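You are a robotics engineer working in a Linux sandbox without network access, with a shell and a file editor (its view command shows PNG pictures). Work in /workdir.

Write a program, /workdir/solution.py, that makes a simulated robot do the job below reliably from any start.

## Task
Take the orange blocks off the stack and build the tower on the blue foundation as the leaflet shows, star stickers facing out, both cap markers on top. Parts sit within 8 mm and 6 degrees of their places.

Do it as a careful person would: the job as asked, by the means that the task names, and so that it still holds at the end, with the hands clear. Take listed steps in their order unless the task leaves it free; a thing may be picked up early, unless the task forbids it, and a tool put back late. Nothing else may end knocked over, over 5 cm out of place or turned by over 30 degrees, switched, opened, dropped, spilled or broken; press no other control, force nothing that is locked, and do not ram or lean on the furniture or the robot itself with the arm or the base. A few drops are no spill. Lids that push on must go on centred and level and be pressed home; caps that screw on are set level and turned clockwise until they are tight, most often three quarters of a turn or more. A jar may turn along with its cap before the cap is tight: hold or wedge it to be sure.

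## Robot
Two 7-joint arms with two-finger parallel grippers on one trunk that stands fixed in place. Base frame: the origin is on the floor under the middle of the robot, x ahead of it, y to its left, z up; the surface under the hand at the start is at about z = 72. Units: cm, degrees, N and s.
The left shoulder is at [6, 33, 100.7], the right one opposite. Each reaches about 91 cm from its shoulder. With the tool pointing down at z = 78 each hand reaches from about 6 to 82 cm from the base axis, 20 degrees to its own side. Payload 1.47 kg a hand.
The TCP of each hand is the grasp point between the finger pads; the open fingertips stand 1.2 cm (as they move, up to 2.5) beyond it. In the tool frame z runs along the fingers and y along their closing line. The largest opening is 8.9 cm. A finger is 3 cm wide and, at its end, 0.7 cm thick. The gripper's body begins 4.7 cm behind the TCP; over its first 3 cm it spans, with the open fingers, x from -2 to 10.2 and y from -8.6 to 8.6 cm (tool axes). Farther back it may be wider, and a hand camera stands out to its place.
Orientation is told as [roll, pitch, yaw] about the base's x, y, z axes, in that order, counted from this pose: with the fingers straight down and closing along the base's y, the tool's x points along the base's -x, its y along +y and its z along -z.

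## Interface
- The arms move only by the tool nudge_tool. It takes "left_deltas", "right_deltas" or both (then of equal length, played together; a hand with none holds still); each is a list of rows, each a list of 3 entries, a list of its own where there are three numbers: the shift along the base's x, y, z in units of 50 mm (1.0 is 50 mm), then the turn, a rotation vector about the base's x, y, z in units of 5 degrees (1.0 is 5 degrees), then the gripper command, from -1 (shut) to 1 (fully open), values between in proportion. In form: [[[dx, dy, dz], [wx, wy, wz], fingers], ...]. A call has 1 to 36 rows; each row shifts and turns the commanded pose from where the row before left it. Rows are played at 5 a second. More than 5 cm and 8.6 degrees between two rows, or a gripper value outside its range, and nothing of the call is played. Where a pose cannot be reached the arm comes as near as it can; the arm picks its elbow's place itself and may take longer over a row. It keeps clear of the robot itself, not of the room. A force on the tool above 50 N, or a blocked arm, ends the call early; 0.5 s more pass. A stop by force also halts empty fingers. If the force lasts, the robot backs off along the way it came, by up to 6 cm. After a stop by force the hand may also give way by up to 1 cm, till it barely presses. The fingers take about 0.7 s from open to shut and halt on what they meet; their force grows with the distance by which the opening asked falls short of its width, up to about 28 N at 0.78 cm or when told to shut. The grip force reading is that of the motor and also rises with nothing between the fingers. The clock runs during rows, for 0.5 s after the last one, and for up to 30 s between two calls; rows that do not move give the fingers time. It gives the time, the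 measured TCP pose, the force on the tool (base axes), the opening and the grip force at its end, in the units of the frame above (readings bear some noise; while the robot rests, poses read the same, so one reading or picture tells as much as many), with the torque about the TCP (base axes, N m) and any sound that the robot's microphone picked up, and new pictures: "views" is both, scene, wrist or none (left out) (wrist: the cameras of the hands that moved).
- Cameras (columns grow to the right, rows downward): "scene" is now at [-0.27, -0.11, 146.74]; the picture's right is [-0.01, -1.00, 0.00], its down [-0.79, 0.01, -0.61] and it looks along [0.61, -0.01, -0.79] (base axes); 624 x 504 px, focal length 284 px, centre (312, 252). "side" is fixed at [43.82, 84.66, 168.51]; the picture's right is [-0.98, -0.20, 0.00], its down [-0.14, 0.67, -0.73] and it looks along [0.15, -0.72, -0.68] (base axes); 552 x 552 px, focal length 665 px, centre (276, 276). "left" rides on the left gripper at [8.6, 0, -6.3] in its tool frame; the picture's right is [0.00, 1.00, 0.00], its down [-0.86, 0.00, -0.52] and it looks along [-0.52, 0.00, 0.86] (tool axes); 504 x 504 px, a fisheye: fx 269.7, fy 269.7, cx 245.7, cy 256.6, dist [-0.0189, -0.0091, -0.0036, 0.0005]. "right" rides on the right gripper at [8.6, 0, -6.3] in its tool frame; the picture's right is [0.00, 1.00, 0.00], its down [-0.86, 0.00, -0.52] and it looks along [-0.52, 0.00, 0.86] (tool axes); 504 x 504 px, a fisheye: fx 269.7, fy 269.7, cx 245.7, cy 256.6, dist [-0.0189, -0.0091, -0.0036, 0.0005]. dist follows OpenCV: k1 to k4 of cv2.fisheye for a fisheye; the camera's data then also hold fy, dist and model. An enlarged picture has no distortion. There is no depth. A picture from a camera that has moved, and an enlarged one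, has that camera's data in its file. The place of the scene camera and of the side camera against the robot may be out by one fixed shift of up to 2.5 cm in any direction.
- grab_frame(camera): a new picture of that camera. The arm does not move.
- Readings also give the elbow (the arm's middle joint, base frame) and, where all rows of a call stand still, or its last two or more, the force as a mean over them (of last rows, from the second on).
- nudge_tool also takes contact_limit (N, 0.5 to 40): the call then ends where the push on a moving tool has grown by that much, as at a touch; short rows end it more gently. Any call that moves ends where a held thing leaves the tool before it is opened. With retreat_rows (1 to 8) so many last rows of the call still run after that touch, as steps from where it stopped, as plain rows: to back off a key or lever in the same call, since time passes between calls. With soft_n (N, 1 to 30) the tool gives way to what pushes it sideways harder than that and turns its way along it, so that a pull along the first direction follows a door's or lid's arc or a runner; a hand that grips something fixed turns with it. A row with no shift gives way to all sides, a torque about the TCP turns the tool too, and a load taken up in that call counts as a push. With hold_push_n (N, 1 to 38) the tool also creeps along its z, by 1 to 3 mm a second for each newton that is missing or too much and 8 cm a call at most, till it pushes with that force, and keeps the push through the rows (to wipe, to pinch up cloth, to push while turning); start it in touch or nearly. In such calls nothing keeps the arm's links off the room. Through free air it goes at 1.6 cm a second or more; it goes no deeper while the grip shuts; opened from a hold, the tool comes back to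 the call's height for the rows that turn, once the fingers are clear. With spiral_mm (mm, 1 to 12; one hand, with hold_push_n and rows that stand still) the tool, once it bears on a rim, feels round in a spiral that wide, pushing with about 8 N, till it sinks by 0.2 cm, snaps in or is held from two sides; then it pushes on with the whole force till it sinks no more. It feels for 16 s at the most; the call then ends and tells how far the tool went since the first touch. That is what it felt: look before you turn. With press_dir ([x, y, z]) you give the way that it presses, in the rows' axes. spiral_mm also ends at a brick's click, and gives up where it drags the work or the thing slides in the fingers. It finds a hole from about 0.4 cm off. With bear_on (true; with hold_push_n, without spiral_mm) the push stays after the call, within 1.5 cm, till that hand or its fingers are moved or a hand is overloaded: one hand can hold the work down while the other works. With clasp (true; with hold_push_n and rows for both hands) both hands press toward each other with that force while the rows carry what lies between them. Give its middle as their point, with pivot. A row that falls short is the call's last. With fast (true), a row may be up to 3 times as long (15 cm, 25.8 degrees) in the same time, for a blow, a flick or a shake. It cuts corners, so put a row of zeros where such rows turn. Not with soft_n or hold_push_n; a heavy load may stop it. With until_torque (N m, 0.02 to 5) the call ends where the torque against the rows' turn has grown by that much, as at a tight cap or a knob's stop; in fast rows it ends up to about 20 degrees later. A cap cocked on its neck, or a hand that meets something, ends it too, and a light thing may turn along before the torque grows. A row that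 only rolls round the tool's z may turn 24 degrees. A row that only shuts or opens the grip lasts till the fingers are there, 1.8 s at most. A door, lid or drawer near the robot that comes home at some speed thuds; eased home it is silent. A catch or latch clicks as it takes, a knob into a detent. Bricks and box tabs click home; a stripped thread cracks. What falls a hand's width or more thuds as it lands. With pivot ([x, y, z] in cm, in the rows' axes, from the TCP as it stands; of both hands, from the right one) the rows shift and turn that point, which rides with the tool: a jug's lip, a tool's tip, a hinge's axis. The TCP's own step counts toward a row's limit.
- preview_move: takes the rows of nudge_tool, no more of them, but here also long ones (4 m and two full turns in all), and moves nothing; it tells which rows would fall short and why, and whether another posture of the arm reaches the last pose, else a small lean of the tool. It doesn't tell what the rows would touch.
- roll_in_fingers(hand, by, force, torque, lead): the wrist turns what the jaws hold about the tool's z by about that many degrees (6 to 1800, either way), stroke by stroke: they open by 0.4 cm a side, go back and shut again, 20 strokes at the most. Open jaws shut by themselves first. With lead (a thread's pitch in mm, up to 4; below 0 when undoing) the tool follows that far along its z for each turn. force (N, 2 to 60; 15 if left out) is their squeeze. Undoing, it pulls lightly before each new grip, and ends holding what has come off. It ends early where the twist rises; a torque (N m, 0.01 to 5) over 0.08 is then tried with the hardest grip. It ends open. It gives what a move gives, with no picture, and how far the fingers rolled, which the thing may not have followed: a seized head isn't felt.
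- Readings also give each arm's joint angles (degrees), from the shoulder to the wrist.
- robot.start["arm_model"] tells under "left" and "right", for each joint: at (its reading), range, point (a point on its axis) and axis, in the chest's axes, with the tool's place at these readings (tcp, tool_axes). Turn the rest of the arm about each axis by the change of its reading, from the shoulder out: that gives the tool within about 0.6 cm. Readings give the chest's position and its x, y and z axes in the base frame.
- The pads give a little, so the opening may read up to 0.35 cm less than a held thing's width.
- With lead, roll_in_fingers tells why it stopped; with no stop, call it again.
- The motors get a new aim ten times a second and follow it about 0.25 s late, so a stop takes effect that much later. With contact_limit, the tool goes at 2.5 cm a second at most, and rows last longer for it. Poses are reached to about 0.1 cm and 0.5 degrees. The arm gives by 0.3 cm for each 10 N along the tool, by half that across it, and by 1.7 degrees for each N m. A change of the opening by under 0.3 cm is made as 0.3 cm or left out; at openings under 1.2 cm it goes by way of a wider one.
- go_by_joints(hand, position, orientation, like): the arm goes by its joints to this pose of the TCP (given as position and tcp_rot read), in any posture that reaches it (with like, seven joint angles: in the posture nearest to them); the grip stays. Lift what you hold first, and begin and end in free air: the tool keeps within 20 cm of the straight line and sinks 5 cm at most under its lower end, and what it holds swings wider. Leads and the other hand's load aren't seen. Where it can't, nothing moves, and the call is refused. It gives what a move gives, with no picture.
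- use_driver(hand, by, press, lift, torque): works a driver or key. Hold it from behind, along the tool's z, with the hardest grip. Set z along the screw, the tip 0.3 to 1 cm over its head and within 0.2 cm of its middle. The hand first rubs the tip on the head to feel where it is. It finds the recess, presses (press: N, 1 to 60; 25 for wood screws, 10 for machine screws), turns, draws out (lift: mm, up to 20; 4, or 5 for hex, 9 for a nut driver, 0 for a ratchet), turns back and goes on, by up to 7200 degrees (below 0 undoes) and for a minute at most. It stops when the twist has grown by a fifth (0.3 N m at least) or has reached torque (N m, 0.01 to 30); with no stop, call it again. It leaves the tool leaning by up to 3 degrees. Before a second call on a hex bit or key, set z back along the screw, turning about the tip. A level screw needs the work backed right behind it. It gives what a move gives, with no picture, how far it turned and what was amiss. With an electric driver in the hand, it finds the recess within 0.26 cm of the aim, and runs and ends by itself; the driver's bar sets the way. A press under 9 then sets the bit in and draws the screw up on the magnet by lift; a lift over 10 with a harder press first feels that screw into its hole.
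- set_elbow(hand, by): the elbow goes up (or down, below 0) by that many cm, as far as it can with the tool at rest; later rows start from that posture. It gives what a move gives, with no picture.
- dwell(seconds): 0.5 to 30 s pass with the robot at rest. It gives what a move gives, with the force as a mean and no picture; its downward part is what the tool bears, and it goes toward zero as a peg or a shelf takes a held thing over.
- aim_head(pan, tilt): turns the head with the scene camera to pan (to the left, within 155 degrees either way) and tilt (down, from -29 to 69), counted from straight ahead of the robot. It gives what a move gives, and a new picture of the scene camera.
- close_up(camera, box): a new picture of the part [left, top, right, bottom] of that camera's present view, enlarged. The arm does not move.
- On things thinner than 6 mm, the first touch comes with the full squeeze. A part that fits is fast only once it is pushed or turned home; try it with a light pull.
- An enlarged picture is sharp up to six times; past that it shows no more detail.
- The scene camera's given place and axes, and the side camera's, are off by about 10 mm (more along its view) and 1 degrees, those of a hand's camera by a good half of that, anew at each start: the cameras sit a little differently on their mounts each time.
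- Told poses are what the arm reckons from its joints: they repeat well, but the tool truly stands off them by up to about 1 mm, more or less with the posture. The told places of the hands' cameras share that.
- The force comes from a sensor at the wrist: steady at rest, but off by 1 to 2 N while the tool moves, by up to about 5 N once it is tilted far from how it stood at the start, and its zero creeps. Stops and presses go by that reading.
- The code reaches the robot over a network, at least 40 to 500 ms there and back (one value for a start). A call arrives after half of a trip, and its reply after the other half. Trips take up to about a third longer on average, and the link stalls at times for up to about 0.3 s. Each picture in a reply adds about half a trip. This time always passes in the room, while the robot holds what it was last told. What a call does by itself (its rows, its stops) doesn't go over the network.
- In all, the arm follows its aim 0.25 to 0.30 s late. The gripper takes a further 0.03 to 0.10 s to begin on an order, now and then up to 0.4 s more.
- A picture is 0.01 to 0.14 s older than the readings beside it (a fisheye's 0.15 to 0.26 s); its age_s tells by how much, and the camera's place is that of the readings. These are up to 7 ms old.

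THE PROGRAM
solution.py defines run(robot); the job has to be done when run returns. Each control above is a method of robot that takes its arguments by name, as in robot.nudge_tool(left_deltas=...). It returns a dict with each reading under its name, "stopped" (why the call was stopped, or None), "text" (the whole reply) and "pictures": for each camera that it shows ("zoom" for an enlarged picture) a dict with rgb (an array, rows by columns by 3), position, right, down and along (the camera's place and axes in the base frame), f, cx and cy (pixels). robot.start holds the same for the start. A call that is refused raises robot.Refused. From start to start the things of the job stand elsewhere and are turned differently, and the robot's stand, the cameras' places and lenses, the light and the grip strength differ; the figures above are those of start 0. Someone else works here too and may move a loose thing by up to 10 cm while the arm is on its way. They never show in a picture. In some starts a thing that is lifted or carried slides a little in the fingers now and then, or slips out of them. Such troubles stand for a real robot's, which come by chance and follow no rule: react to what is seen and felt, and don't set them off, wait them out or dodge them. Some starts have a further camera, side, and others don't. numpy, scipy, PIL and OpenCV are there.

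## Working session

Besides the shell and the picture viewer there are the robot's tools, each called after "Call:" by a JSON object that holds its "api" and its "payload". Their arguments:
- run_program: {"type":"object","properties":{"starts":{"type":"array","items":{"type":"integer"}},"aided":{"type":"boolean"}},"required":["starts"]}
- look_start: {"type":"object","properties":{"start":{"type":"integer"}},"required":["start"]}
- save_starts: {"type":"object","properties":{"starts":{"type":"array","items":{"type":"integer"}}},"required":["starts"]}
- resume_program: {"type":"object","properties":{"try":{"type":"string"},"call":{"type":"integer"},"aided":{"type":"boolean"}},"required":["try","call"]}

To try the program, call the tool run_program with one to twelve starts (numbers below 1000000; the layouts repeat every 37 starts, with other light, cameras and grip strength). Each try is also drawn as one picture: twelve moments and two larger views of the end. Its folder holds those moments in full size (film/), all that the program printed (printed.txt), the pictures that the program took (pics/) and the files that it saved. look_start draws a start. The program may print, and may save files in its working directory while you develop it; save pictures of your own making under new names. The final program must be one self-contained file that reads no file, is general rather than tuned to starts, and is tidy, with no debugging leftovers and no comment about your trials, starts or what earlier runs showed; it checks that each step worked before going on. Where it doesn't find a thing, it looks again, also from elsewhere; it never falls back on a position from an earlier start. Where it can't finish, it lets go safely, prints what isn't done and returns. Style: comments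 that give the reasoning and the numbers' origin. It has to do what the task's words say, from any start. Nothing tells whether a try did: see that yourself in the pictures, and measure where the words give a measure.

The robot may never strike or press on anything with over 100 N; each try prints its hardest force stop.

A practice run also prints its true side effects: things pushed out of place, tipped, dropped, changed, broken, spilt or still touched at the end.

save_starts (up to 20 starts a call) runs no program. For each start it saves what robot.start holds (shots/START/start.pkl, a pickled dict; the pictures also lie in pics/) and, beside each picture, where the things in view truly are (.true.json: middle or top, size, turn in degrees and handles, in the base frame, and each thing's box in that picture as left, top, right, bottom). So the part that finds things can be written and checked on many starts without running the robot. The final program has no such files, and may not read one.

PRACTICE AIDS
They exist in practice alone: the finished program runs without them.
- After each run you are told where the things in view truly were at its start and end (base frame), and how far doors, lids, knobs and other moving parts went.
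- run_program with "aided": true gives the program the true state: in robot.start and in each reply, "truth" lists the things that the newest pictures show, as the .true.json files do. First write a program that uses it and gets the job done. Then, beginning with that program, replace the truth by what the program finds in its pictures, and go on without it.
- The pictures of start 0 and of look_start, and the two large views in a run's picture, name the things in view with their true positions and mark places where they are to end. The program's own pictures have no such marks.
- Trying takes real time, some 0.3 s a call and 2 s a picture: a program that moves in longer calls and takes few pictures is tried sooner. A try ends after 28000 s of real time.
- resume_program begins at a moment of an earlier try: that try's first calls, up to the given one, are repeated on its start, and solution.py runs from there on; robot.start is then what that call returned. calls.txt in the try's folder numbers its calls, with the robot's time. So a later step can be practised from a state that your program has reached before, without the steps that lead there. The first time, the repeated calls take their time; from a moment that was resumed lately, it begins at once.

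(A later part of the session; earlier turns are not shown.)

```bash
cd /workdir && cat src/30_view.py src/32_fit.py src/34_search.py
```

```text
# ---------------------------------------------------------------- pictures

# What a pixel shows. PALE is a dull orange, as under a highlight; BLIND is the robot itself or the lens's rim.
OTHER, ORANGE, BLUE, PURPLE, RED, DARK, PALE, BLIND = range(8)
COLOUR = {'block': ORANGE, 'cap': PURPLE, 'foundation': BLUE, 'stack': RED, 'leaflet': OTHER}


def classify(rgb):
    """The colour class of each pixel. Wood has the blocks' hue but at most two thirds of their saturation."""
    hue, saturation, value = cv2.split(cv2.cvtColor(cv2.blur(rgb, (3, 3)), cv2.COLOR_RGB2HSV))
    vivid = saturation > 0.93 - (value - 40) * 0.0018         # a dark pixel needs more, as wood too is richer in the shade
    return np.select([(hue > 195) & (hue < 242) & (saturation > 0.35) & (value > 24),
                      (hue >= 240) & (hue < 348) & (saturation * value > 7.5) & (value > 16),      # pale where it shines
                      value < 32,
                      (hue > 17) & (hue < 45) & vivid,
                      ((hue <= 17) | (hue > 345)) & (saturation > 0.45),
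                      (hue > 17) & (hue < 28) & (saturation > 0.3) & (value > 150)],
                     [BLUE, PURPLE, DARK, ORANGE, RED, PALE], OTHER).astype(np.uint8)


def hand_boxes(gap):
    """Boxes round the fingers, their links, the gripper's body and the wrist, in the tool frame."""
    spans = [((-2.4, 2.4), (-5.4, 5.4), (-12, -4.3)), ((-5.5, 10.5), (-5, 5), (-30, -9))]
    for side in (-1, 1):
        spans += [((-1.8, 1.8), side * (gap / 2 + np.array([-0.2, 1.6])), (-3.5, fingertip(gap) + 0.3)),
                  ((-1.8, 1.8), side * (gap / 2 + np.array([-0.6, 3.4])), (-7, -2.0))]
    spans = np.array(spans)
    return spans.mean(2), abs(np.diff(spans)[..., 0]) / 2


def enter(T, boxes, origin, rays):
    """How far each ray goes till it enters one of the boxes (middles, half sizes) at pose T; infinite if it misses."""
    middles, halves = boxes
    origin, rays = (origin - T[:3, 3]) @ T[:3, :3], np.float32(rays @ T[:3, :3])
    line, size = middles[0] - origin, np.linalg.norm(abs(middles - middles[0]) + halves, axis=1).max()
    toward = np.maximum(rays @ line, 0) ** 2 > line @ line - size ** 2
    aimed = rays[toward, None] + np.float32(1e-9)
    middle, half = np.float32(middles - origin) / aimed, np.float32(halves) / abs(aimed)
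    near, far = (middle - half).max(2), (middle + half).min(2)
    distance = np.full(len(rays), np.inf)
    distance[toward] = np.where((near < far) & (near > 0), near, np.inf).min(1)
    return distance


def cast(parts, origin, rays):
    """How far each ray goes till it meets one of the parts, and that part's colour."""
    distances = np.array([np.full(len(rays), np.inf)] + [enter(part.T, part.boxes(), origin, rays) for part in parts])
    return distances.min(0), np.array([OTHER] + [COLOUR[part.kind] for part in parts])[distances.argmin(0)]


class Camera:
    """A hand's fisheye camera: its lens, and how it sits on its mount."""

    def __init__(self, picture):
        self.focal, self.centre = np.float32([picture['f'], picture['fy']]), np.float32([picture['cx'], picture['cy']])
        self.angles = np.linspace(0, 1.4, 200)                # radians off the axis ...
        self.radii = self.angles * np.polyval([*picture['dist'][::-1], 1], self.angles ** 2)     # ... and in the picture
        self.size = picture['rgb'].shape[1::-1]
        # Maps of a whole picture are worked out for every other row and column only.
        self.coarse = self.rays(grid(*(np.arange(0.5, n, 2) for n in self.size[::-1]))[:, ::-1])
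        self.mount = np.eye(4)       # from the told place to the true one

    def rays(self, pixels):
        flat = (pixels - self.centre) / self.focal
        radius = np.linalg.norm(flat, axis=-1, keepdims=True) + 1e-9
        angle = np.interp(radius, self.radii, self.angles)
        return np.concatenate([flat / radius * np.sin(angle), np.cos(angle)], -1)

    def pixels(self, points):
        aside = np.hypot(points[..., 0], points[..., 1]) + 1e-9
        radius = np.interp(np.arctan2(aside, points[..., 2]), self.angles, self.radii)
        return points[..., :2] * (radius / aside)[..., None] * self.focal + self.centre

    def filled(self, values):
        """A map of the whole picture from values for the coarse rays."""
        return cv2.resize(np.float32(values).reshape(self.size[1] // 2, -1), self.size, interpolation=cv2.INTER_NEAREST)

    def index(self, pixels):
        """Rows and columns of pixels; those off the picture become its blind corner."""
        columns, rows = np.moveaxis(np.int32(pixels + 0.5), -1, 0)
        inside = (columns > 0) & (rows > 0) & (columns < self.size[0]) & (rows < self.size[1])
        return rows * inside, columns * inside


class View:
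    """One picture of a hand camera, with the camera's pose (x right, y down, z along its view)."""
    FIELD = np.radians(62)           # the lens's black rim begins this far off its axis

    def __init__(self, picture, camera, arm, other):
        self.camera = camera
        self.slack = 0.06            # the cm and degrees by which an arm may stand off its told pose
        axes = Rotation.from_matrix(np.transpose([picture[axis] for axis in ('right', 'down', 'along')]))
        self.T = pose(axes.as_matrix(), picture['position']) @ camera.mount
        self.rgb = np.float32(picture['rgb'])
        self.smooth = cv2.GaussianBlur(self.rgb, (0, 0), 0.9)
        self.grain = np.median(np.linalg.norm(np.diff(self.smooth, axis=0), axis=2))      # the slope on a plain surface
        self.classes = classify(self.rgb)
        links, radii = other.reach.joints.balls(other.angles)
        hidden = camera.coarse[:, 2] < np.cos(self.FIELD)
        for T, boxes in ((arm.T, hand_boxes(arm.gap)), (other.T, hand_boxes(other.gap)),
                         (np.eye(4), (links, np.outer(radii, [0.8] * 3)))):
            hidden |= np.isfinite(enter(T, boxes, self.T[:3, 3], camera.coarse @ self.T[:3, :3].T))
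        self.classes[camera.filled(hidden) > 0] = BLIND

    def project(self, points):
        return self.camera.pixels((points - self.T[:3, 3]) @ self.T[:3, :3])

    def classes_at(self, pixels):
        return self.classes[self.camera.index(pixels)]

    def render(self, parts):
        """Maps of the distance and the colour of the part that each pixel should show."""
        return map(self.camera.filled, cast(parts, self.T[:3, 3], self.camera.coarse @ self.T[:3, :3].T))


# ---------------------------------------------------------------- fitting the known shapes to pictures

STICKER_END, STICKER_WRAP = 1.2, 1.75    # the sticker stops this short of a block's ends, and laps over its top
STUD_TOP = 4.85
SHADING = 0.3                            # the trust in an edge that shows by its shading alone
EDGE = np.dtype([('point', float, 3), ('along', float, 3), ('faces', float, (2, 3)), ('radius', float),
                 ('colour', int), ('trust', float), ('tag', int)])


def box_edges(middle, half, radius, corner, colour, trust, tag=0):
    """Points 1 cm apart on a box's edges, up to its round corners. Each lies on the axis of the edge's rounding."""
    rows = []
    for axis, signs in itertools.product(range(3), grid([-1, 1], [-1, 1])):
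        along, faces = np.eye(3)[axis], np.delete(np.eye(3), axis, 0) * signs[:, None]
        reach = max(half[axis] - corner, 0)
        rows += [(middle + faces.sum(0) * (np.array(half) - radius) + along * s, along, faces, radius, colour, trust, tag + (2 if axis == 2 else int(faces[1, 2] < 0)))
                 for s in np.linspace(-reach, reach, int(2 * reach) + 2)]
    return np.array(rows, EDGE)


def upper(edges):
    return edges[edges['faces'][:, 1, 2] > 0]


def drawn(edges):
    """The edges round a box's top as lines on its surface, which show from any side."""
    lines = upper(edges)
    lines['faces'][:, 1] = lines['faces'][:, 0]
    return lines


def edges_of(kind, starred):
    half, colour = np.array(BODY[kind]) / 2, COLOUR[kind]
    middle = half * (0, 0, 1)
    if kind in ('block', 'cap'):
        edges = box_edges(middle, half, 0.4 if kind == 'block' else 0.6, 0.9, colour, 1.0)
    else:                            # a plate's sides are black, so its colour ends all round its top
        edges = drawn(box_edges(middle, half - (0.08, 0.08, 0), 0.0, 2.0, colour, 1.0))
    if kind == 'cap':                # its mouth shows only as a shadow's edge
        mouth = box_edges(middle, half - (CAP_WALL, CAP_WALL, 0), 0.0, 0.7, OTHER, 1.0, 30)
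        edges = np.concatenate([edges, drawn(mouth)])
    if kind in ('block', 'cap'):     # so do the sockets, once a part has fallen over
        socket = np.array([SOCKET, SOCKET, 0]) / 2
        edges = np.concatenate([edges] + [drawn(box_edges(hole, socket, 0.0, 1.0, OTHER, 1.0, 40))
                                          for hole in Part(kind, None).sockets()])
    if starred:                      # on the sticker's side the orange ends where the sticker laps over the top
        lap = drawn(box_edges(middle, half - (STICKER_END, STICKER_WRAP, 0), 0.0, 0.5, colour, 0.7, 20))
        edges = np.concatenate([edges[(edges['faces'][:, :, 1] >= 0).all(1) | (edges['radius'] == 0)], lap[lap['faces'][:, 0, 1] < 0]])
    stud = np.array([STUD_TOP, STUD_TOP, STUD_HEIGHT]) / 2
    return np.concatenate([edges] + [upper(box_edges(foot + stud * (0, 0, 1), stud, 0.4, 1.1, colour, 0.7, 10))
                                     for foot in Part(kind, None).studs()])


EDGES = {(kind, starred): edges_of(kind, starred) for kind in BODY for starred in (False, True)}
MARK = np.dtype([('point', float, 3), ('radius', float), ('normal', float, 3), ('pixel_size', float), ('trust', float), ('hoped', float),
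                 ('tag', int), ('pixel', float, 2), ('alike', bool), ('offset', float), ('peak', float)])


def outline(view, part, parts):
    """The edges of a part that show in a view: each with its pixel, its outward way there, and what lies behind it."""
    edges = EDGES[part.kind, part.starred]
    origin = apply(inverse(part.T), [view.T[:3, 3]])[0]
    out = np.cross(edges['along'], edges['point'] - origin)
    out /= np.linalg.norm(out, axis=1, keepdims=True) + 1e-9
    facing = np.einsum('nk,nfk->nf', out, edges['faces'])
    out *= np.sign(facing.sum(1, keepdims=True))
    points = apply(part.T, edges['point'] + out * edges['radius'][:, None])
    pixels = view.project(points)
    height = (origin[2] - edges['point'][:, 2]) * np.where(edges['point'][:, 2] > 0, 1, -1)     # over a line's face
    shown = (facing.prod(1) > 0) & ((edges['radius'] > 0) | (height > 1))
    shown &= view.classes_at(pixels) != BLIND
    edges, points, pixels, out = edges[shown], points[shown], pixels[shown], out[shown] @ part.T[:3, :3].T
    rays = points + 0.35 * out - view.T[:3, 3]                # rays that pass just outside the edges
    distance = np.linalg.norm(rays, axis=1)
    reached, behind = cast(parts, view.T[:3, 3], rays / distance[:, None])
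    tangent = view.project(points + 0.05 * edges['along'] @ part.T[:3, :3].T) - pixels
    across = tangent[:, ::-1] * (1, -1) / (np.linalg.norm(tangent, axis=1, keepdims=True) + 1e-9)
    across *= np.sign(np.sum(across * (view.project(points + 0.05 * out) - pixels), 1, keepdims=True))
    alike = np.where(edges['radius'] > 0, behind == edges['colour'], edges['colour'] == OTHER)
    shown = (reached > distance - 1.0) & ~(alike & (edges['faces'][:, 1, 2] < 0))     # a joint between layers hardly shows
    return edges[shown], pixels[shown], across[shown], distance[shown], alike[shown]


def measure(view, part, parts, reach):
    """Looks for a part's edges in a view, within reach (cm) of where they should be.

    An edge is the steepest change of colour where the part's colour ends. Before something of the same colour
    only the shading changes, which is trusted less. Each find is a plane through the camera that touches the edge.
    """
    edges, pixels, across, distance, alike = outline(view, part, parts)
    if not len(edges):
        return np.zeros(0, MARK)
    pixel_size = distance / view.camera.focal[0]
    step = np.maximum(reach / pixel_size / 10, 0.7)
    steps = np.arange(-15, 16)
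    line = pixels[:, None] + (step[:, None] * steps)[..., None] * across[:, None]
    classes = view.classes_at(line)
    profile = cv2.remap(view.smooth, np.float32(line), None, cv2.INTER_LINEAR)
    slope = np.linalg.norm(np.gradient(profile, axis=1), axis=2)
    own = classes == edges['colour'][:, None]
    foreign = ~own & (classes != BLIND) & ((classes != PALE) | (edges['colour'][:, None] != ORANGE))
    side = np.array([0, 1, 1, 1, 0, 0, 0, 0, 0, 0, 0]) / 3
    ends = ndimage.correlate1d(1.0 * own, side, 1) * ndimage.correlate1d(1.0 * foreign, side[::-1], 1) > 0.6
    trust = np.where(ends & ~alike[:, None], 1, SHADING)
    peaks = (slope == ndimage.maximum_filter1d(slope, 3, 1)) & (slope > (1 + 2 * view.grain) * np.sqrt(step[:, None])) & (abs(steps) <= 10)
    peaks &= ~ndimage.maximum_filter1d(classes == BLIND, 5, 1)
    strength = peaks * np.sqrt(slope) * trust * (1 - 0.005 * steps ** 2)
    best = np.clip(strength.argmax(1), 1, len(steps) - 2)
    before, peak, after = np.take_along_axis(slope, best[:, None] + (-1, 0, 1), 1).T
    offset = step * (steps[best] + np.clip((before - after) / (2 * (before - 2 * peak + after) - 1e-6), -0.5, 0.5))
    found = pixels + offset[:, None] * across
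    rays = view.camera.rays(found)
    normal = np.cross(rays, edges['along'] @ part.T[:3, :3].T @ view.T[:3, :3])
    normal *= np.sign(np.sum(normal * (view.camera.rays(found + across) - rays), 1, keepdims=True))
    marks = np.zeros(len(edges), MARK)
    marks['point'], marks['radius'], marks['pixel_size'] = edges['point'], edges['radius'], pixel_size
    marks['normal'] = normal / (np.linalg.norm(normal, axis=1, keepdims=True) + 1e-9)
    marks['hoped'] = edges['trust'] * np.where(alike, SHADING, 1)
    marks['trust'] = edges['trust'] * (trust * peaks)[np.arange(len(best)), best]
    marks['tag'], marks['pixel'], marks['alike'], marks['offset'], marks['peak'] = edges['tag'], found, alike, offset, peak
    return marks


def misses(view, part, marks):
    """By how much (cm) the part stands out beyond each found edge, and the edge's point and normal in the room."""
    points, normals = apply(part.T, marks['point']), marks['normal'] @ view.T[:3, :3].T
    return np.sum((points - view.T[:3, 3]) * normals, 1) + marks['radius'], points, normals


class Freedom:
    """Leave for some parts or views to move, by about these cm and degrees along and about the axes of a frame.

    Without a frame each moves in its own, as all views of one camera do when it sits off on its mount.
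    """

    def __init__(self, things, spread, frame=None):
        self.things, self.spread, self.frame = things, np.array(spread, float), frame
        self.amount = np.zeros(6)    # in units of the spread

    def motion(self):
        change = self.amount * self.spread
        return pose(turn(change[3:]), change[:3])

    def effect(self, thing):
        """The shift and turn about the room's origin that one unit of each amount gives the thing."""
        frame = thing.T if self.frame is None else self.frame
        axes = frame[:3, :3]
        effect = np.block([[axes, np.cross(frame[:3, 3], axes.T).T], [np.zeros((3, 3)), axes]])
        return effect * self.spread * np.repeat([1, np.pi / 180], 3)


def adjust(pairs, parts, freedoms, reaches):
    """Uses the freedoms to lay the fitted parts' edges on those in the views, looking less far round each time."""
    first = {thing: thing.T for freedom in freedoms for thing in freedom.things}
    for reach in reaches:
        found = [(view, part, measure(view, part, parts, reach)) for view, part in pairs]
        for _ in range(3):
            effects = {thing: np.hstack([freedom.effect(thing) if thing in freedom.things else np.zeros((6, 6))
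                                         for freedom in freedoms]) for thing in {*itertools.chain(*pairs)}}
            matrix, pull = np.eye(6 * len(freedoms)), -np.concatenate([freedom.amount for freedom in freedoms])
            for view, part, marks in found:
                miss, points, normals = misses(view, part, marks)
                # Neighbouring finds err together, so each counts as if it were good to a pixel and a millimetre only.
                noise = marks['pixel_size'] + 0.1
                weight = (marks['trust'] / noise) ** 2 / (1 + (miss / (marks['pixel_size'] + reach / 5)) ** 2) ** 2
                slopes, effect = np.c_[normals, np.cross(points, normals)], effects[part] - effects[view]
                matrix += effect.T @ (slopes.T * weight @ slopes) @ effect
                pull -= effect.T @ (slopes.T @ (weight * miss))
            for freedom, change in zip(freedoms, np.linalg.solve(matrix, pull).reshape(-1, 6)):
                freedom.amount += change
            for thing, T in first.items():
                for freedom in freedoms:
                    if thing in freedom.things:
                        frame = T if freedom.frame is None else freedom.frame
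                        T = frame @ freedom.motion() @ inverse(frame) @ T
                thing.T = T
    return found


def agreement(found, parts):
    """The share of these parts' edges that were found where they now lie, and how much edge was looked for."""
    got = hoped = 0.0
    for view, part, marks in found:
        if part in parts:
            got += marks['trust'] @ (abs(misses(view, part, marks)[0]) < 0.12 + marks['pixel_size'])
            hoped += marks['hoped'].sum()
    return got / (hoped + 1e-9), hoped


# ---------------------------------------------------------------- finding a thing that may be anywhere

# The leaflet's coloured pictures: colour, middle (to the left and up the page) and half size.
PRINT = ((BLUE, 15.1, 19.3, 2.8, 0.8), (ORANGE, 4.9, 20.2, 3.2, 1.0), (ORANGE, -5.8, 21.1, 2.8, 0.9),
         (ORANGE, -15.3, 20.6, 3.0, 1.0), (ORANGE, 14.9, 8.6, 1.2, 0.9), (ORANGE, -5.4, 5.8, 3.0, 1.6),
         (ORANGE, -15.5, 6.5, 3.5, 1.5))
PATCH = np.dtype([('point', np.float32, 3), ('area', np.float32, 3), ('colour', int)])    # area: along the normal


def surface(parts, spacing):
    """Small coloured patches all over the outside of some parts, in the frame of the first."""
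    if parts[0].kind == 'leaflet':
        page = upright(-LEAFLET[0] / 2, 0, 0) @ pose(turn([0, LEAFLET_LEAN, 0]))
        return np.array([(apply(page, [(0, y + u * wide, up + v * high)])[0], -page[:3, 0] * wide * high / 2, colour)
                         for colour, y, up, wide, high in PRINT for u, v in grid([-0.9, -0.3, 0.3, 0.9], [-0.7, 0.7])], PATCH)
    rows, frames = [], [inverse(parts[0].T) @ part.T for part in parts]
    for part, T in zip(parts, frames):
        for (number, (middle, half)), axis, sign in itertools.product(enumerate(zip(*part.boxes())), range(3), (-1, 1)):
            if number or part.kind in GRIPS or (axis, sign) == (2, 1):       # a plate's sides are black
                normal = sign * np.eye(3)[axis]
                counts = np.where(normal, 1, np.ceil(2 * half / spacing)).astype(int)
                points = middle + half * (normal + grid(*[(np.arange(n) + 0.5) * 2 / n - 1 for n in counts]))
                sticker = part.starred & (points[:, 1] < STICKER_WRAP - BODY['block'][1] / 2) & (normal[2] >= 0) & \
                    (abs(points[:, 0]) < BODY['block'][0] / 2 - STICKER_END)
                area = T[:3, :3] @ normal * np.prod(np.delete(2 * half / counts, axis))
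                rows += [(point, area, colour) for point, colour in zip(apply(T, points), np.where(sticker, DARK, COLOUR[part.kind]))]
    patches = np.array(rows, PATCH)
    outside = patches['point'] + 0.5 * patches['area'] / np.linalg.norm(patches['area'], axis=1, keepdims=True)
    for part, T in zip(parts, frames):
        middles, halves = part.boxes()
        free = ~(abs(apply(inverse(T), outside)[:, None] - middles) < halves + 0.2).all(2).any(1)
        patches, outside = patches[free], outside[free]
    return patches


class Evidence:
    """What some views show beyond the parts that are already accounted for."""
    # Classes that tell neither for nor against a colour: deep shade, highlights, and the red plate's glow.
    SILENT = {ORANGE: (RED, PALE), BLUE: (DARK, ORANGE), PURPLE: (DARK, RED), RED: (ORANGE, PALE), DARK: (OTHER, RED)}

    def __init__(self, views, parts, hit=1.0, miss=1.0, blur=9, rim=1):
        self.views, self.parts, self.depths, self.gains = views, parts, [], []
        for view in views:
            depth, known = view.render(parts)
            leaflet = np.isfinite(depth) & (known == COLOUR['leaflet'])      # its print has all the colours
            gain = np.zeros((*depth.shape, BLIND), np.float32)
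            for colour, silent in self.SILENT.items():
                explained = cv2.dilate(np.uint8((known == colour) | leaflet), np.ones((3, 3))) > 0
                wrong = cv2.erode(np.uint8(~np.isin(view.classes, (colour, *silent))), np.ones((rim, rim)))
                gain[..., colour] = hit * ((view.classes == colour) & ~explained) - miss * wrong
            self.depths.append(np.where(view.classes == BLIND, 0, depth))
            self.gains.append(cv2.blur(gain, (blur, blur)))

    def weigh(self, patches, poses):
        """For a shape at each of the poses: pixels that it would explain less those against it, and all that it fills."""
        gain, filled = np.zeros((2, len(poses)))
        for view, depth, gains in zip(self.views, self.depths, self.gains):
            for some in np.array_split(np.arange(len(poses)), len(poses) * len(patches) // 100000 + 1):
                seen = np.float32(inverse(view.T) @ poses[some])
                points = apply(seen, patches['point'])
                facing = -np.einsum('hnk,hnk->hn', points, patches['area'] @ seen[:, :3, :3].swapaxes(1, 2))
                which, patch = np.nonzero(facing > 0)
                points = points[which, patch]
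                distance = np.sqrt(np.einsum('nk,nk->n', points, points))
                rows, columns = view.camera.index(view.camera.pixels(points))
                # A very near patch fills many pixels but is judged by one, so it counts as if it were 35 cm away.
                area = facing[which, patch] / distance * view.camera.focal.prod() / np.maximum(distance, 35) ** 2
                area *= distance < depth[rows, columns] + 0.5
                gain[some] += np.bincount(which, area * gains[rows, columns, patches['colour'][patch]], len(some))
                filled[some] += np.bincount(which, area, len(some))
        return gain, filled

    def overlap(self, part, poses):
        """How deep the part's body would lie in the table or in other parts at each of the poses, on average."""
        middle, half = (box[0] for box in part.boxes())
        points = np.float32(apply(poses, middle + half * grid(*[np.linspace(-0.95, 0.95, n) for n in (6, 4, 4)])))
        depth = np.maximum(TABLE - points[..., 2], 0)
        for other in self.parts:
            middle, half = (np.float32(box[0]) for box in other.boxes())
            near = np.linalg.norm(poses[:, :3, 3] - other.T[:3, 3], axis=1) < 45
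            inside = half - abs(apply(np.float32(inverse(other.T)), points[near]) - middle)
            depth[near] = np.maximum(depth[near], inside.min(2))
        return depth.mean(1)

    def merit(self, group, spacing):
        """A function that rates poses for a group of parts."""
        patches = surface(group, spacing)

        def rate(poses):
            gain, filled = self.weigh(patches, poses)
            return gain - filled * self.overlap(group[0], poses)
        return rate


def scattered(poses, centre, spread, random):
    """The poses, each shifted and turned about its own centre point by about these cm and degrees in the room's axes."""
    noise = random.normal(size=(len(poses), 6)) * spread
    out = np.array(poses)
    middle = apply(out, [centre])[:, 0]
    out[:, :3, :3] = turn(noise[:, 3:]) @ out[:, :3, :3]
    out[:, :3, 3] = middle + noise[:, :3] - out[:, :3, :3] @ centre
    return out


def evolve(merit, seeds, centre, spread, random):
    """The best pose near the seeds: the best few are varied again and again, each time a little less."""
    poses, merits = seeds, merit(seeds)
    for scale in np.geomspace(1, 0.06, 12):
        best = np.argsort(-merits)[:30]
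        new = scattered(np.repeat(poses[best], 10, 0), centre, scale * np.array(spread), random)
        poses, merits = np.concatenate([poses[best], new]), np.r_[merits[best], merit(new)]
    return poses[merits.argmax()]
```

```bash
cd /workdir && cat src/36_eyes.py; cat dev/hooks.py dev/sabotage.py; cat t39.py offfall.py
```

```text
# ---------------------------------------------------------------- keeping track of the things

# How far off a pose may be before a fit, in cm and degrees along and about the thing's axes.
FLAT = (1, 1, 0, 0, 0, 2)                        # a thing that stands on the table ...
STILL = (0.15, 0.15, 0, 0, 0, 0.4)               # ... and has not moved since it was last measured
LOOSE = (0.6, 0.6, 0.6, 4, 4, 4)                 # a part that lies anyhow
PLAY = (0.15, 0.15, 0, 0, 0, 0.5)                # a part on studs
GRIPPED = (0.2, 0.05, 0.1, 0.3, 0.3, 0.3)        # a part between the pads, in the tool's axes ...
SLID = (0, 0, 0.8, 0, 0, 0)                      # ... and as it slides down under its weight
MOUNT = (0.7, 0.7, 0.7, 0.5, 0.5, 0.5)           # a camera on its mount, as the task gives it
WIDE, NARROW = (2.0, 1.2, 0.7, 0.5), (1.5, 0.9, 0.55, 0.4)     # how far edges are looked for, round by round
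SEARCHED = ((20, -90), (105, 90))                # x and y of all that the arms could reach, and some more


def full_stack():
    """The stack as it comes: six blocks, the starred ones at its side, and four more on top."""
    plate = Part('stack', np.eye(4))
    return [plate] + [Part('block', upright(x * PITCH, y * PITCH, PLATE + layer * LAYER), y < 0, plate)
                      for layer in (0, 1) for x in (-1, 1) for y in (-1, 0, 1)[layer:]]


class Eyes:
    """Keeps the world in step with what the hand cameras show."""

    def __init__(self, robot, world, arms):
        self.robot, self.world, self.arms = robot, world, arms
        self.cameras, self.calibrated = {}, False
        self.random = np.random.default_rng(0)

    def look(self, arm):
        picture = self.robot.grab_frame(camera=arm.hand)['pictures'][arm.hand]
        if arm.hand not in self.cameras:
            self.cameras[arm.hand] = Camera(picture)
        return View(picture, self.cameras[arm.hand], arm, self.arms[other_hand(arm.hand)])

    def loads(self):
        return {arm.load: arm.T for arm in self.arms.values()}

    def anywhere(self, count, turns=180):
        """Random upright poses all over the table."""
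        poses = np.tile(np.eye(4), (count, 1, 1))
        poses[:, :3, :3] = turn(np.outer(self.random.uniform(-turns, turns, count), (0, 0, 1)))
        poses[:, :2, 3], poses[:, 2, 3] = self.random.uniform(*SEARCHED, (count, 2)), TABLE
        return poses

    def locate(self, views, group, seeds, miss=1.0):
        """The upright pose near the seeds that suits a group's colours best, and the share of it that shows there."""
        evidence = Evidence(views, [part for part in self.world.parts if part not in group], miss=miss)
        spacing = 3 if group[0].kind == 'cap' else 5.2
        T = evolve(evidence.merit(group, spacing), seeds, np.zeros(3), (3, 3, 0, 0, 0, 12), self.random)
        gain, filled = evidence.weigh(surface(group, spacing), T[None])
        return T, gain[0] / (filled[0] + 300)

    def fit(self, views, bases, reaches, spread, extra=()):
        """Fits the edges of some things and of all that stands on them. Returns the edges found."""
        parts, freedoms = [], [*extra] + [Freedom([view], [view.slack] * 6) for view in views]
        tools = self.loads()
        for base in bases:
            group = self.world.group(base)
            parts += group
            if base in tools:
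                freedoms += [Freedom(group, GRIPPED, tools[base]), Freedom(group, SLID, np.eye(4))]
            else:
                freedoms += [Freedom(group, LOOSE if base.astray() else spread, base.T)]
                freedoms += [Freedom([part], PLAY) for part in group[1:]]
        return adjust(list(itertools.product(views, parts)), self.world.parts, freedoms, reaches)

    def doubts(self, views, parts):
        """For each part, the pixels where the views show another colour than its own, and all its pixels."""
        evidence = Evidence(views, self.world.parts, hit=0.0, blur=1, rim=5)       # colours mix where they meet
        gain, filled = np.hstack([evidence.weigh(surface([part], 1.5), part.T[None]) for part in parts])
        return -gain, filled + 100

    def unseen(self, views, found, parts):
        """Those of the parts whose edges or colours are not where they should be. Highlights upset a single view more."""
        return [part for part, against, filled in zip(parts, *self.doubts(views, parts))
                for share, hoped in [agreement(found, [part])]
                if (share < 0.3 and hoped > 15) or against > filled * (0.1 if len(views) > 2 else 0.25)]

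    def rate(self, views, found, base):
        """How well a fit of a thing explains the views.

        An edge that is found counts for it and one that is missed against it, also on the other parts, which
        the thing may hide. A hundred pixels of colour weigh as much as 1 cm of edge.
        """
        world, group = self.world, self.world.group(base)
        others = [part for part in world.parts if part not in group]
        rest = [(view, part, measure(view, part, world.parts, NARROW[-1]))
                for view in views for part in others if part.kind != 'leaflet']
        share, hoped = agreement(found + rest, world.parts)
        colour = Evidence(views, others).weigh(surface(group, 1.5), base.T[None])[0][0]
        return (share - 0.4) * hoped + colour / 100 - (0 if base in self.loads() else 10 * len(views) * world.unlikely(base))

    def choose(self, views, base, poses):
        """Fits a thing from each of these poses and keeps the best fit. The first pose, where it was, is favoured."""
        things = self.world.parts + views
        before, trials = [thing.T for thing in things], []
        for T in poses:
            self.world.move(base, T)
            found = self.fit(views, [base], NARROW, FLAT if trials else STILL)
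            after = [thing.T for thing in things]
            for view, old in zip(views, before[-len(views):]):
                view.T = old
            if not trials or not near(base.T, poses[0], 1.0, 3):
                merit = self.rate(views, found, base) if len(poses) > 1 else 0
                trials.append((merit + 2 * len(views) * (not trials), found, after))
            for thing, old in zip(things, before):
                thing.T = old
        _, found, after = max(trials, key=lambda trial: trial[0])
        for thing, new in zip(things, after):
            thing.T = new
        return found

    def follow(self, views, base):
        """Fits a thing where it was, or where someone has pushed it to, which is at most 10 cm away."""
        seeds = scattered([base.T] * 1500, np.zeros(3), (6, 6, 0, 0, 0, 15), self.random)
        T = self.locate(views, self.world.group(base), seeds)[0]
        if base.kind == 'cap':       # a quarter turn leaves it the same
            T = upright(*T[:3, 3], yaw_of(base.T) + wrap(yaw_of(T) - yaw_of(base.T), 90))
        return self.choose(views, base, [base.T, T] if near(base.T, T, 13, 360) and not near(base.T, T, 1, 4) else [base.T])

    def shows(self, views, found, base):
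        """Whether a plate and what stands on it show where they are held to be. Much of them may be hidden."""
        group = self.world.group(base)
        against, filled = self.doubts(views, group)
        return agreement(found, group)[0] > 0.3 and against.sum() < 0.15 * filled.sum()

    def confirm(self, views, part):
        """Measures a part's or a plate's pose from near by. Returns whether it shows."""
        base = part.plate or part
        seats = {other: inverse(base.T) @ other.T for other in self.world.group(base)[1:] if other is not part}
        found = self.follow(views, base)
        shows = (base.kind in GRIPS or self.shows(views, found, base)) and not (part.kind in GRIPS and self.unseen(views, found, [part]))
        for other, seat in seats.items():            # the others are seen too poorly from here to be corrected
            other.T = base.T @ seat
        return shows

    def check_grip(self, views, arm):
        """Measures how the load sits in the fingers, where it may have slid down. Returns whether it shows there."""
        part = arm.load
        found = self.choose(views, part, [part.T, raised(part.T, -1.5)])
        shows = not self.unseen(views, found, [part])
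        arm.held = inverse(arm.T) @ part.T if shows else arm.held
        return shows

    def discover(self, views):
        """Finds the kit, and by it how the cameras sit on their mounts. Returns the things that do not show."""
        world, missing = self.world, []
        world.parts = []
        for group in (full_stack(), [Part('foundation', np.eye(4))], [Part('cap', np.eye(4))], [Part('cap', np.eye(4))]):
            T, share = self.locate(views, group, self.anywhere(4000 if group[0].kind == 'cap' else 1500))
            world.parts += group
            world.move(group[0], T)
            missing += group[:1] if share < 0.25 else []
        bases = [part for part in world.parts if part.plate is None]
        world.stack, world.foundation = bases[:2]
        if missing:
            return missing
        if world.foundation.T[1, 0] > 0:             # its x is to run to the robot's right, as in the leaflet
            world.move(world.foundation, world.foundation.T @ upright(0, 0, 0, 180))
        mounts = {camera: Freedom([view for view in views if view.camera is camera], MOUNT) for camera in self.cameras.values()}
        self.fit(views, bases, WIDE, FLAT, mounts.values())
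        for camera, freedom in mounts.items():
            camera.mount = freedom.motion()
        self.calibrated = True
        # The leaflet faces the robot. Its print is small and blurred, so a miss on it counts for little.
        leaflet = Part('leaflet', np.eye(4))
        leaflet.T = self.locate(views, [leaflet], self.anywhere(30000, 40), 0.2)[0]
        world.parts.append(leaflet)
        return self.review(views)

    def find(self, views, part):
        """Searches for a block or cap that may lie anyhow, ever farther from where it was. Returns whether it shows."""
        merit = Evidence(views, [other for other in self.world.parts if other is not part]).merit([part], 2.3)
        centre = np.array([0, 0, BODY[part.kind][2] / 2])
        # The colours give the outline of its body. Only the edges tell which way its studs or its mouth face.
        turns = list(turn(np.outer((0, 90, 180, 270), (1, 0, 0))))
        if part.kind == 'cap':
            turns += [turn([0, 90, 0]), turn([0, -90, 0])]
        elif part.starred:
            turns += [R @ turn([0, 0, 180]) for R in turns]
        seats = np.array([plate.T @ T for plate, T in self.world.seats(part)])
        last, guesses = part.T, list(seats[np.argsort(-merit(seats))[:4]])
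        for spread in (8, 15, 25, 45):
            seeds = scattered([last] * 4000, centre, (spread, spread, 0, 90, 90, 90), self.random)
            seeds[:, 2, 3] += self.random.uniform(TABLE + 4, max(last[2, 3] + 15, TABLE + 15), 4000) - apply(seeds, [centre])[:, 0, 2]
            T = evolve(merit, seeds, centre, (3, 3, 3, 20, 20, 20), self.random)
            found = self.choose(views, part, [part.T] + guesses + [T @ pose(R, centre - R @ centre) for R in turns])
            guesses = []
            if agreement(found, [part])[0] > 0.65 and not self.unseen(views, found, [part]):
                return True
        return not self.unseen(views, found, [part]) and self.world.unlikely(part) < 0.7

    def recover(self, views, lost):
        """Puts parts back into the world where the views show them. Returns those that do not show."""
        world, missing = self.world, []
        world.parts = [part for part in world.parts if part not in lost]
        for part in sorted(lost, key=lambda part: (part.kind, not part.starred)):
            last = part.T
            part.plate, part.T = None, raised(last, 0.2)
            world.parts.append(part)
            if self.find(views, part):
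                world.settle(part)
            else:
                part.T = last
                missing.append(world.parts.pop())
        return missing

    def review(self, views, doubtful=()):
        """Checks every thing against views of the whole table. Returns those that do not show anywhere."""
        world = self.world
        lost = [part for part in doubtful if part.kind in GRIPS]
        world.parts = [part for part in world.parts if part not in lost]
        bases = [part for part in world.parts if part.plate is None and part.kind != 'leaflet']
        for base in bases:
            self.follow(views, base)
        # A dropped part is looked for first, as it may hide others; what it has knocked over comes after.
        missing = self.recover(views, lost)
        found = self.fit(views, [part for part in world.parts if part.plate is None and part.kind != 'leaflet'], NARROW[2:], STILL)
        for plate in (world.stack, world.foundation):
            if not self.shows(views, found, plate):
                missing.append(plate)
            elif world.unmoved(plate):               # the blocks hide most of it, so it is measured no better now
                plate.T = world.surveyed[plate]
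            else:
                world.surveyed[plate] = plate.T
        return missing + self.recover(views, self.unseen(
            views, found, [part for part in world.parts if part.kind in GRIPS and not world.covered(part)]))


# ================================================================ dev hooks (never in the final file)
import json as _json, pickle as _pickle, time as _time, inspect as _inspect
_KIND={'practice block':'block','starred practice block':'block','cap marker':'cap','foundation plate':'foundation','stack plate':'stack','leaflet':'leaflet'}
class _D: truth=[]; n=0; t=0; job=None; t0=_time.time()
class Logged:
    def __init__(s,robot):
        s.r=robot; s.start=robot.start; s.Refused=robot.Refused; s.f=open('log.jsonl','w'); s.n=0
    def __getattr__(s,name):
        def call(**k):
            try: r=getattr(s.r,name)(**k)
            except s.Refused as e:
                print('   refused',name,str(e)[:200]); raise
            s.n+=1; s.last=r; _D.t=r.get('t',_D.t)
            if r.get('truth') and name=='grab_frame': _D.truth=r['truth']
            rec={a:b for a,b in r.items() if a not in('pictures','text','truth')}
            rec['extra']=[x for x in r['text'].split('\n') if not x.startswith(('left_','right_','t:','chest','head'))]
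            rec['truth']=[(t['name'],t['centre'],t['yaw'],t['tilt']) for t in r.get('truth') or []]
            s.f.write(_json.dumps(dict(n=s.n,call=name,args=k,reply=rec),default=lambda o:np.asarray(o).tolist())+'\n'); s.f.flush()
            return r
        return call
_look=Eyes.look
def _look2(s,arm):
    v=_look(s,arm); r=s.robot.last; p=dict(r['pictures'][arm.hand]); _D.n+=1
    p['png']=cv2.imencode('.png',p.pop('rgb'))[1]; W=s.world.parts
    rec=dict(p=p,T=arm.T,gap=arm.gap,hand=arm.hand,truth=r.get('truth') or [],where='/'.join(f.function for f in _inspect.stack()[1:3]),call=s.robot.n,
             parts=[(q.kind,q.T.copy(),q.starred) for q in W],plates=[W.index(q.plate) if q.plate in W else None for q in W],handled=[q.handled for q in W],
             mounts={h:c.mount for h,c in s.cameras.items()},
             arms={h:dict(T=a.T,gap=a.gap,angles=a.angles,held=a.held,load=W.index(a.load) if a.load in W else None) for h,a in s.arms.items()})
    _pickle.dump(rec,open(f'look{_D.n:03d}.pkl','wb')); v.truth=rec['truth']; return v
Eyes.look=_look2
def _err(part,views):
    c=[t for v in views for t in v.truth if _KIND.get(t['name'])==part.kind]
    if not c or part.kind=='leaflet': return 'n/a'
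    h=(BODY[part.kind][2]+(STUD_HEIGHT if part.kind!='cap' else 0))/2; m=apply(part.T,[(0,0,h)])[0]
    t=min(c,key=lambda t:np.linalg.norm(m-t['centre'])); e=m-t['centre']
    dy=wrap(yaw_of(part.T)-t['yaw']-(90 if part.kind in('block','stack') else 0),90 if part.kind=='cap' else 180)
    return f"err {e[0]:.2f} {e[1]:.2f} {e[2]:.2f} yaw {dy:.1f} tilt {tilt_of(part.T):.0f}/{t['tilt']}"+(' BIG' if np.linalg.norm(e[:2 if part.kind=='foundation' else 3])>0.5 else '')
def _wrap(cls,name,after):
    f=getattr(cls,name)
    def g(s,*a,**k):
        t=_time.process_time(); r=f(s,*a,**k); after(s,r,_time.process_time()-t,*a,**k); return r
    setattr(cls,name,g)
_wrap(Eyes,'choose',lambda s,r,*a:setattr(s,'last',r))
def _agree(s,part): return '%.2f/%d'%agreement(s.last,[part])+(' grp %.2f'%agreement(s.last,s.world.group(part.plate or part))[0])
_wrap(Eyes,'confirm',lambda s,r,dt,views,part:print(f'   [{_D.n}] confirm',part.kind,'ok' if r else 'FAILED',_err(part,views),_agree(s,part),f'{dt:.1f}s'))
_wrap(Eyes,'check_grip',lambda s,r,dt,views,arm,*a:print(f'   [{_D.n}] grip','ok' if r else 'FAILED',_err(arm.load,views),_agree(s,arm.load),'gap',arm.gap,f'{dt:.1f}s'))
def _rev(s,r,dt,views,*a):
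    print(f'   [{_D.n}] review, missing',[p.kind for p in r],f'{dt:.1f}s')
    for p in s.world.parts:
        e=_err(p,views)
        if 'BIG' in e or p.kind=='foundation' or (p.kind in GRIPS and p.astray()): print('      ',p.kind,p.T[:3,3].round(1),e,'on',p.plate and p.plate.kind,'astray' if p.astray() else '',turn_vector(p.T[:3,:3]).round(0) if p.astray() else '')
_wrap(Eyes,'review',_rev)
def _plan(s,c,dt):
    if c is None: print('next: nothing',f'{dt:.1f}s'); return
    print(f"t={_D.t:.0f} call {_D.job.eyes.robot.n} next: {c.hand} {c.part.kind}{'*'*c.part.starred} {c.part.T[:3,3].round(1)} lean {c.grip['lean']:.0f} w {c.grip['width']} tip {c.spot.tip} ->",c.spot.slot.name if c.spot.slot else ('rest',c.spot.seated()[:3,3].round(1),round(tilt_of(c.spot.seated()))),f'{dt:.1f}s')
_wrap(Planner,'next_carry',_plan)
_wrap(Job,'__init__',lambda s,*a:setattr(_D,'job',s))
_wrap(Arm,'feel',lambda s,r,dt,goals,f:r and print('      touch',round(s.T[2,3]-goals[-1][2,3],2),'above goal;',r[:60]))
def _verdict(robot):
    """the tower by the truth"""
    T={}
    for cam in('left','right','scene'):
        for t in robot.grab_frame(camera=cam).get('truth') or []: T[(t['name'],tuple(t['centre']))]=t
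    T=list(T.values()); F=[t for t in T if t['name'].startswith('found')]
    if not F: return
    F=upright(*F[0]['centre'][:2],TABLE,wrap(F[0]['yaw']+90,180)-90); out=[]
    for slot in sum(tower_steps(),[]):
        P=F@slot.T; h=(BODY[slot.kind][2]+(STUD_HEIGHT if slot.kind!='cap' else 0))/2; m=apply(P,[(0,0,h)])[0]
        c=[t for t in T if _KIND[t['name']]==slot.kind and t['name'].startswith('star')==slot.starred]
        out.append(min([np.linalg.norm(m-t['centre']) for t in c]+[99]))
    st=[bool(np.dot((np.cos(np.radians(t['yaw'])),np.sin(np.radians(t['yaw']))),np.subtract(t['centre'][:2],F[:2,3]))>4) for t in T if t['name'].startswith('star')]
    print('verdict',np.round(out,2).tolist(),st)
_run=run
def run(robot):
    with open('out.txt','w',buffering=1) as f, contextlib.redirect_stdout(f):
        try:
            robot=Logged(robot); _run(robot); print('done t',round(_D.t),'real',round(_time.time()-_D.t0),'looks',_D.n); _verdict(robot)
        except Exception:
            import traceback; print(traceback.format_exc())
    print('\n'.join(l[:160] for l in open('out.txt').read().split('\n') if any(w in l for w in('SABO','Looking','Stopping','done','Error','nowhere','verdict','stands')))[-700:])

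# ---- sabotage: lets go of some loads on their way
_bring=Job.bring
class _S: rng=None; n=0; plan=None
def _bring2(s,arm,carry,spot):
    if _S.rng is None:
        _S.rng=np.random.default_rng(int(abs(s.world.foundation.T[0,3])*1000)); _S.plan={'block':int(_S.rng.integers(1,11)),'cap':int(_S.rng.integers(1,3))}
    kind=carry.part.kind
    if not carry.rough and not getattr(carry,'seen',0):
        carry.seen=1; _S.plan[kind]-=1
        if _S.plan[kind]==0:
            hover,hull,obstacles=s.planner.errand(carry,arm.held,spot)
            path=arm.reach.route(arm.angles,arm.aim,hover,hull,obstacles,1.1,1.5)
            if path is not None:
                length,at=measured(path); share=_S.rng.uniform(.12,.6)
                arm.follow(at(np.linspace(0,share*length,40)),STEADY)
                print(f'SABOTAGE {kind} at',carry.part.T[:3,3].round(1),f'share {share:.2f}'); arm.load=None; arm.jaws(carry.hold['opening'])
                raise Trouble('sabotage')
    return _bring(s,arm,carry,spot)
Job.bring=_bring2
"""why is there no plan for a stray: t39.py RUN:look"""
from vt import *
import collections
for a in sys.argv[1:]:
    d,n=a.split(':'); N=len(glob.glob(f'runs/{d}/look*.pkl')); n=int(n) if n else N
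    E,w,views=replay(d,(n,)); st=pickle.load(open(f"shots/{int(d.split('start')[1])%37}/start.pkl",'rb')); P=Planner(w,{h:Reach(st,h) for h in HANDS}); P.recount()
    p=[p for p in w.parts if p.kind in GRIPS and p.astray()][0]; o=w.obstacles(p); G=FALLEN_GRIPS[p.kind][:,0]
    print(a,p.kind,p.middle(),'top faces',p.T[:3,2],'x',p.T[:3,0],'table spots',len(P.table_spots(p)),len(P.table_spots(p,90)))
    for h in HANDS:
        R=P.reach[h]; tools=p.T@G['T']; off=stand_off(p.T,G); over=raised(tools,SWING)
        t=[tools[:,2,2]<-.3,R.spare(tools)>=0,R.spare(off)>=0,R.spare(over)>=0,R.clear(tools,body_points(7.4),o,.8),R.clear(tools,finger_points(7.4),o,.1),R.clear(off,hand_points(7.4),o,.1)]
        ok=np.isfinite(P.strain(h,p,G,p.T,o)); print('  ',h,np.cumprod(t,0).sum(1),[(int(g['lean']),round(g['width'],1)) for g in G[ok]])
    t0=time.time(); c=P.tidy(p,next(s for s in P.slots if not s.part)); print('  ->',c and (c.hand,c.grip['lean'],c.grip['width'],c.spot.seated()[:3,3],tilt_of(c.spot.seated())),f'{time.time()-t0:.0f}s')
import sys
src=open('/workdir/offplan.py').read(); exec(src[:src.index("if __name__")])
seed=int(sys.argv[1]); rng=np.random.default_rng(seed)
for trial in range(int(sys.argv[2])):
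    i=int(rng.integers(37)); st=pickle.load(open(f'/workdir/shots/{i}/start.pkl','rb')); w=world(i)
    P=Planner(w,{h:Reach(st,h) for h in HANDS})
    kind=rng.choice(['block','cap']); n=int(rng.integers(0,10)) if kind=='block' else 10
    blocks=sorted([p for p in w.parts if p.kind=='block'],key=lambda p:(p.starred,-p.T[2,3]))
    for slot,b in zip(P.slots[:n],blocks): Spot(w.foundation,slot.T,slot).receive(b)
    part=blocks[n] if kind=='block' else [p for p in w.parts if p.kind=='cap'][0]
    how=rng.choice(['side','down','end'] if kind=='block' else ['side','down'],p=[.5,.35,.15] if kind=='block' else [.65,.35])
    R={'side':turn([90*rng.choice([-1,1]),0,0]),'down':turn([180,0,0]),'end':turn([0,90,0])}[how]
    a,b=part.T[:2,3],w.foundation.T[:2,3]
    for k in range(2000):
        xy=a+(b-a)*rng.uniform(0,1)+rng.normal(size=2)*(10+k/50)
        T=upright(*xy,0,rng.uniform(0,360))@pose(R); pts=apply(T,part.skin()); T=raised(T,TABLE-pts[:,2].min())
        if 25<xy[0]<85 and abs(xy[1])<65 and w.obstacles(part).lift_needed(pts*(1,1,0)+(0,0,TABLE+1),0.5)<0: break
    part.T,part.plate,part.handled=T,None,True
    out=''; t0=time.time()
    for m in range(4):
        c=P.next_carry()
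        if c is None: out+=' NONE'; break
        out+=tag(c)+('' if c.part is part else '(other)')+f'[{tilt_of(c.spot.seated()):.0f}]'; c.spot.receive(c.part)
        if c.part is part and not part.astray(): break
    print(i,kind,how,'n',n,T[:2,3].round(),out,'OK' if not part.astray() else 'FAIL',f'{time.time()-t0:.0f}s',flush=True)
```

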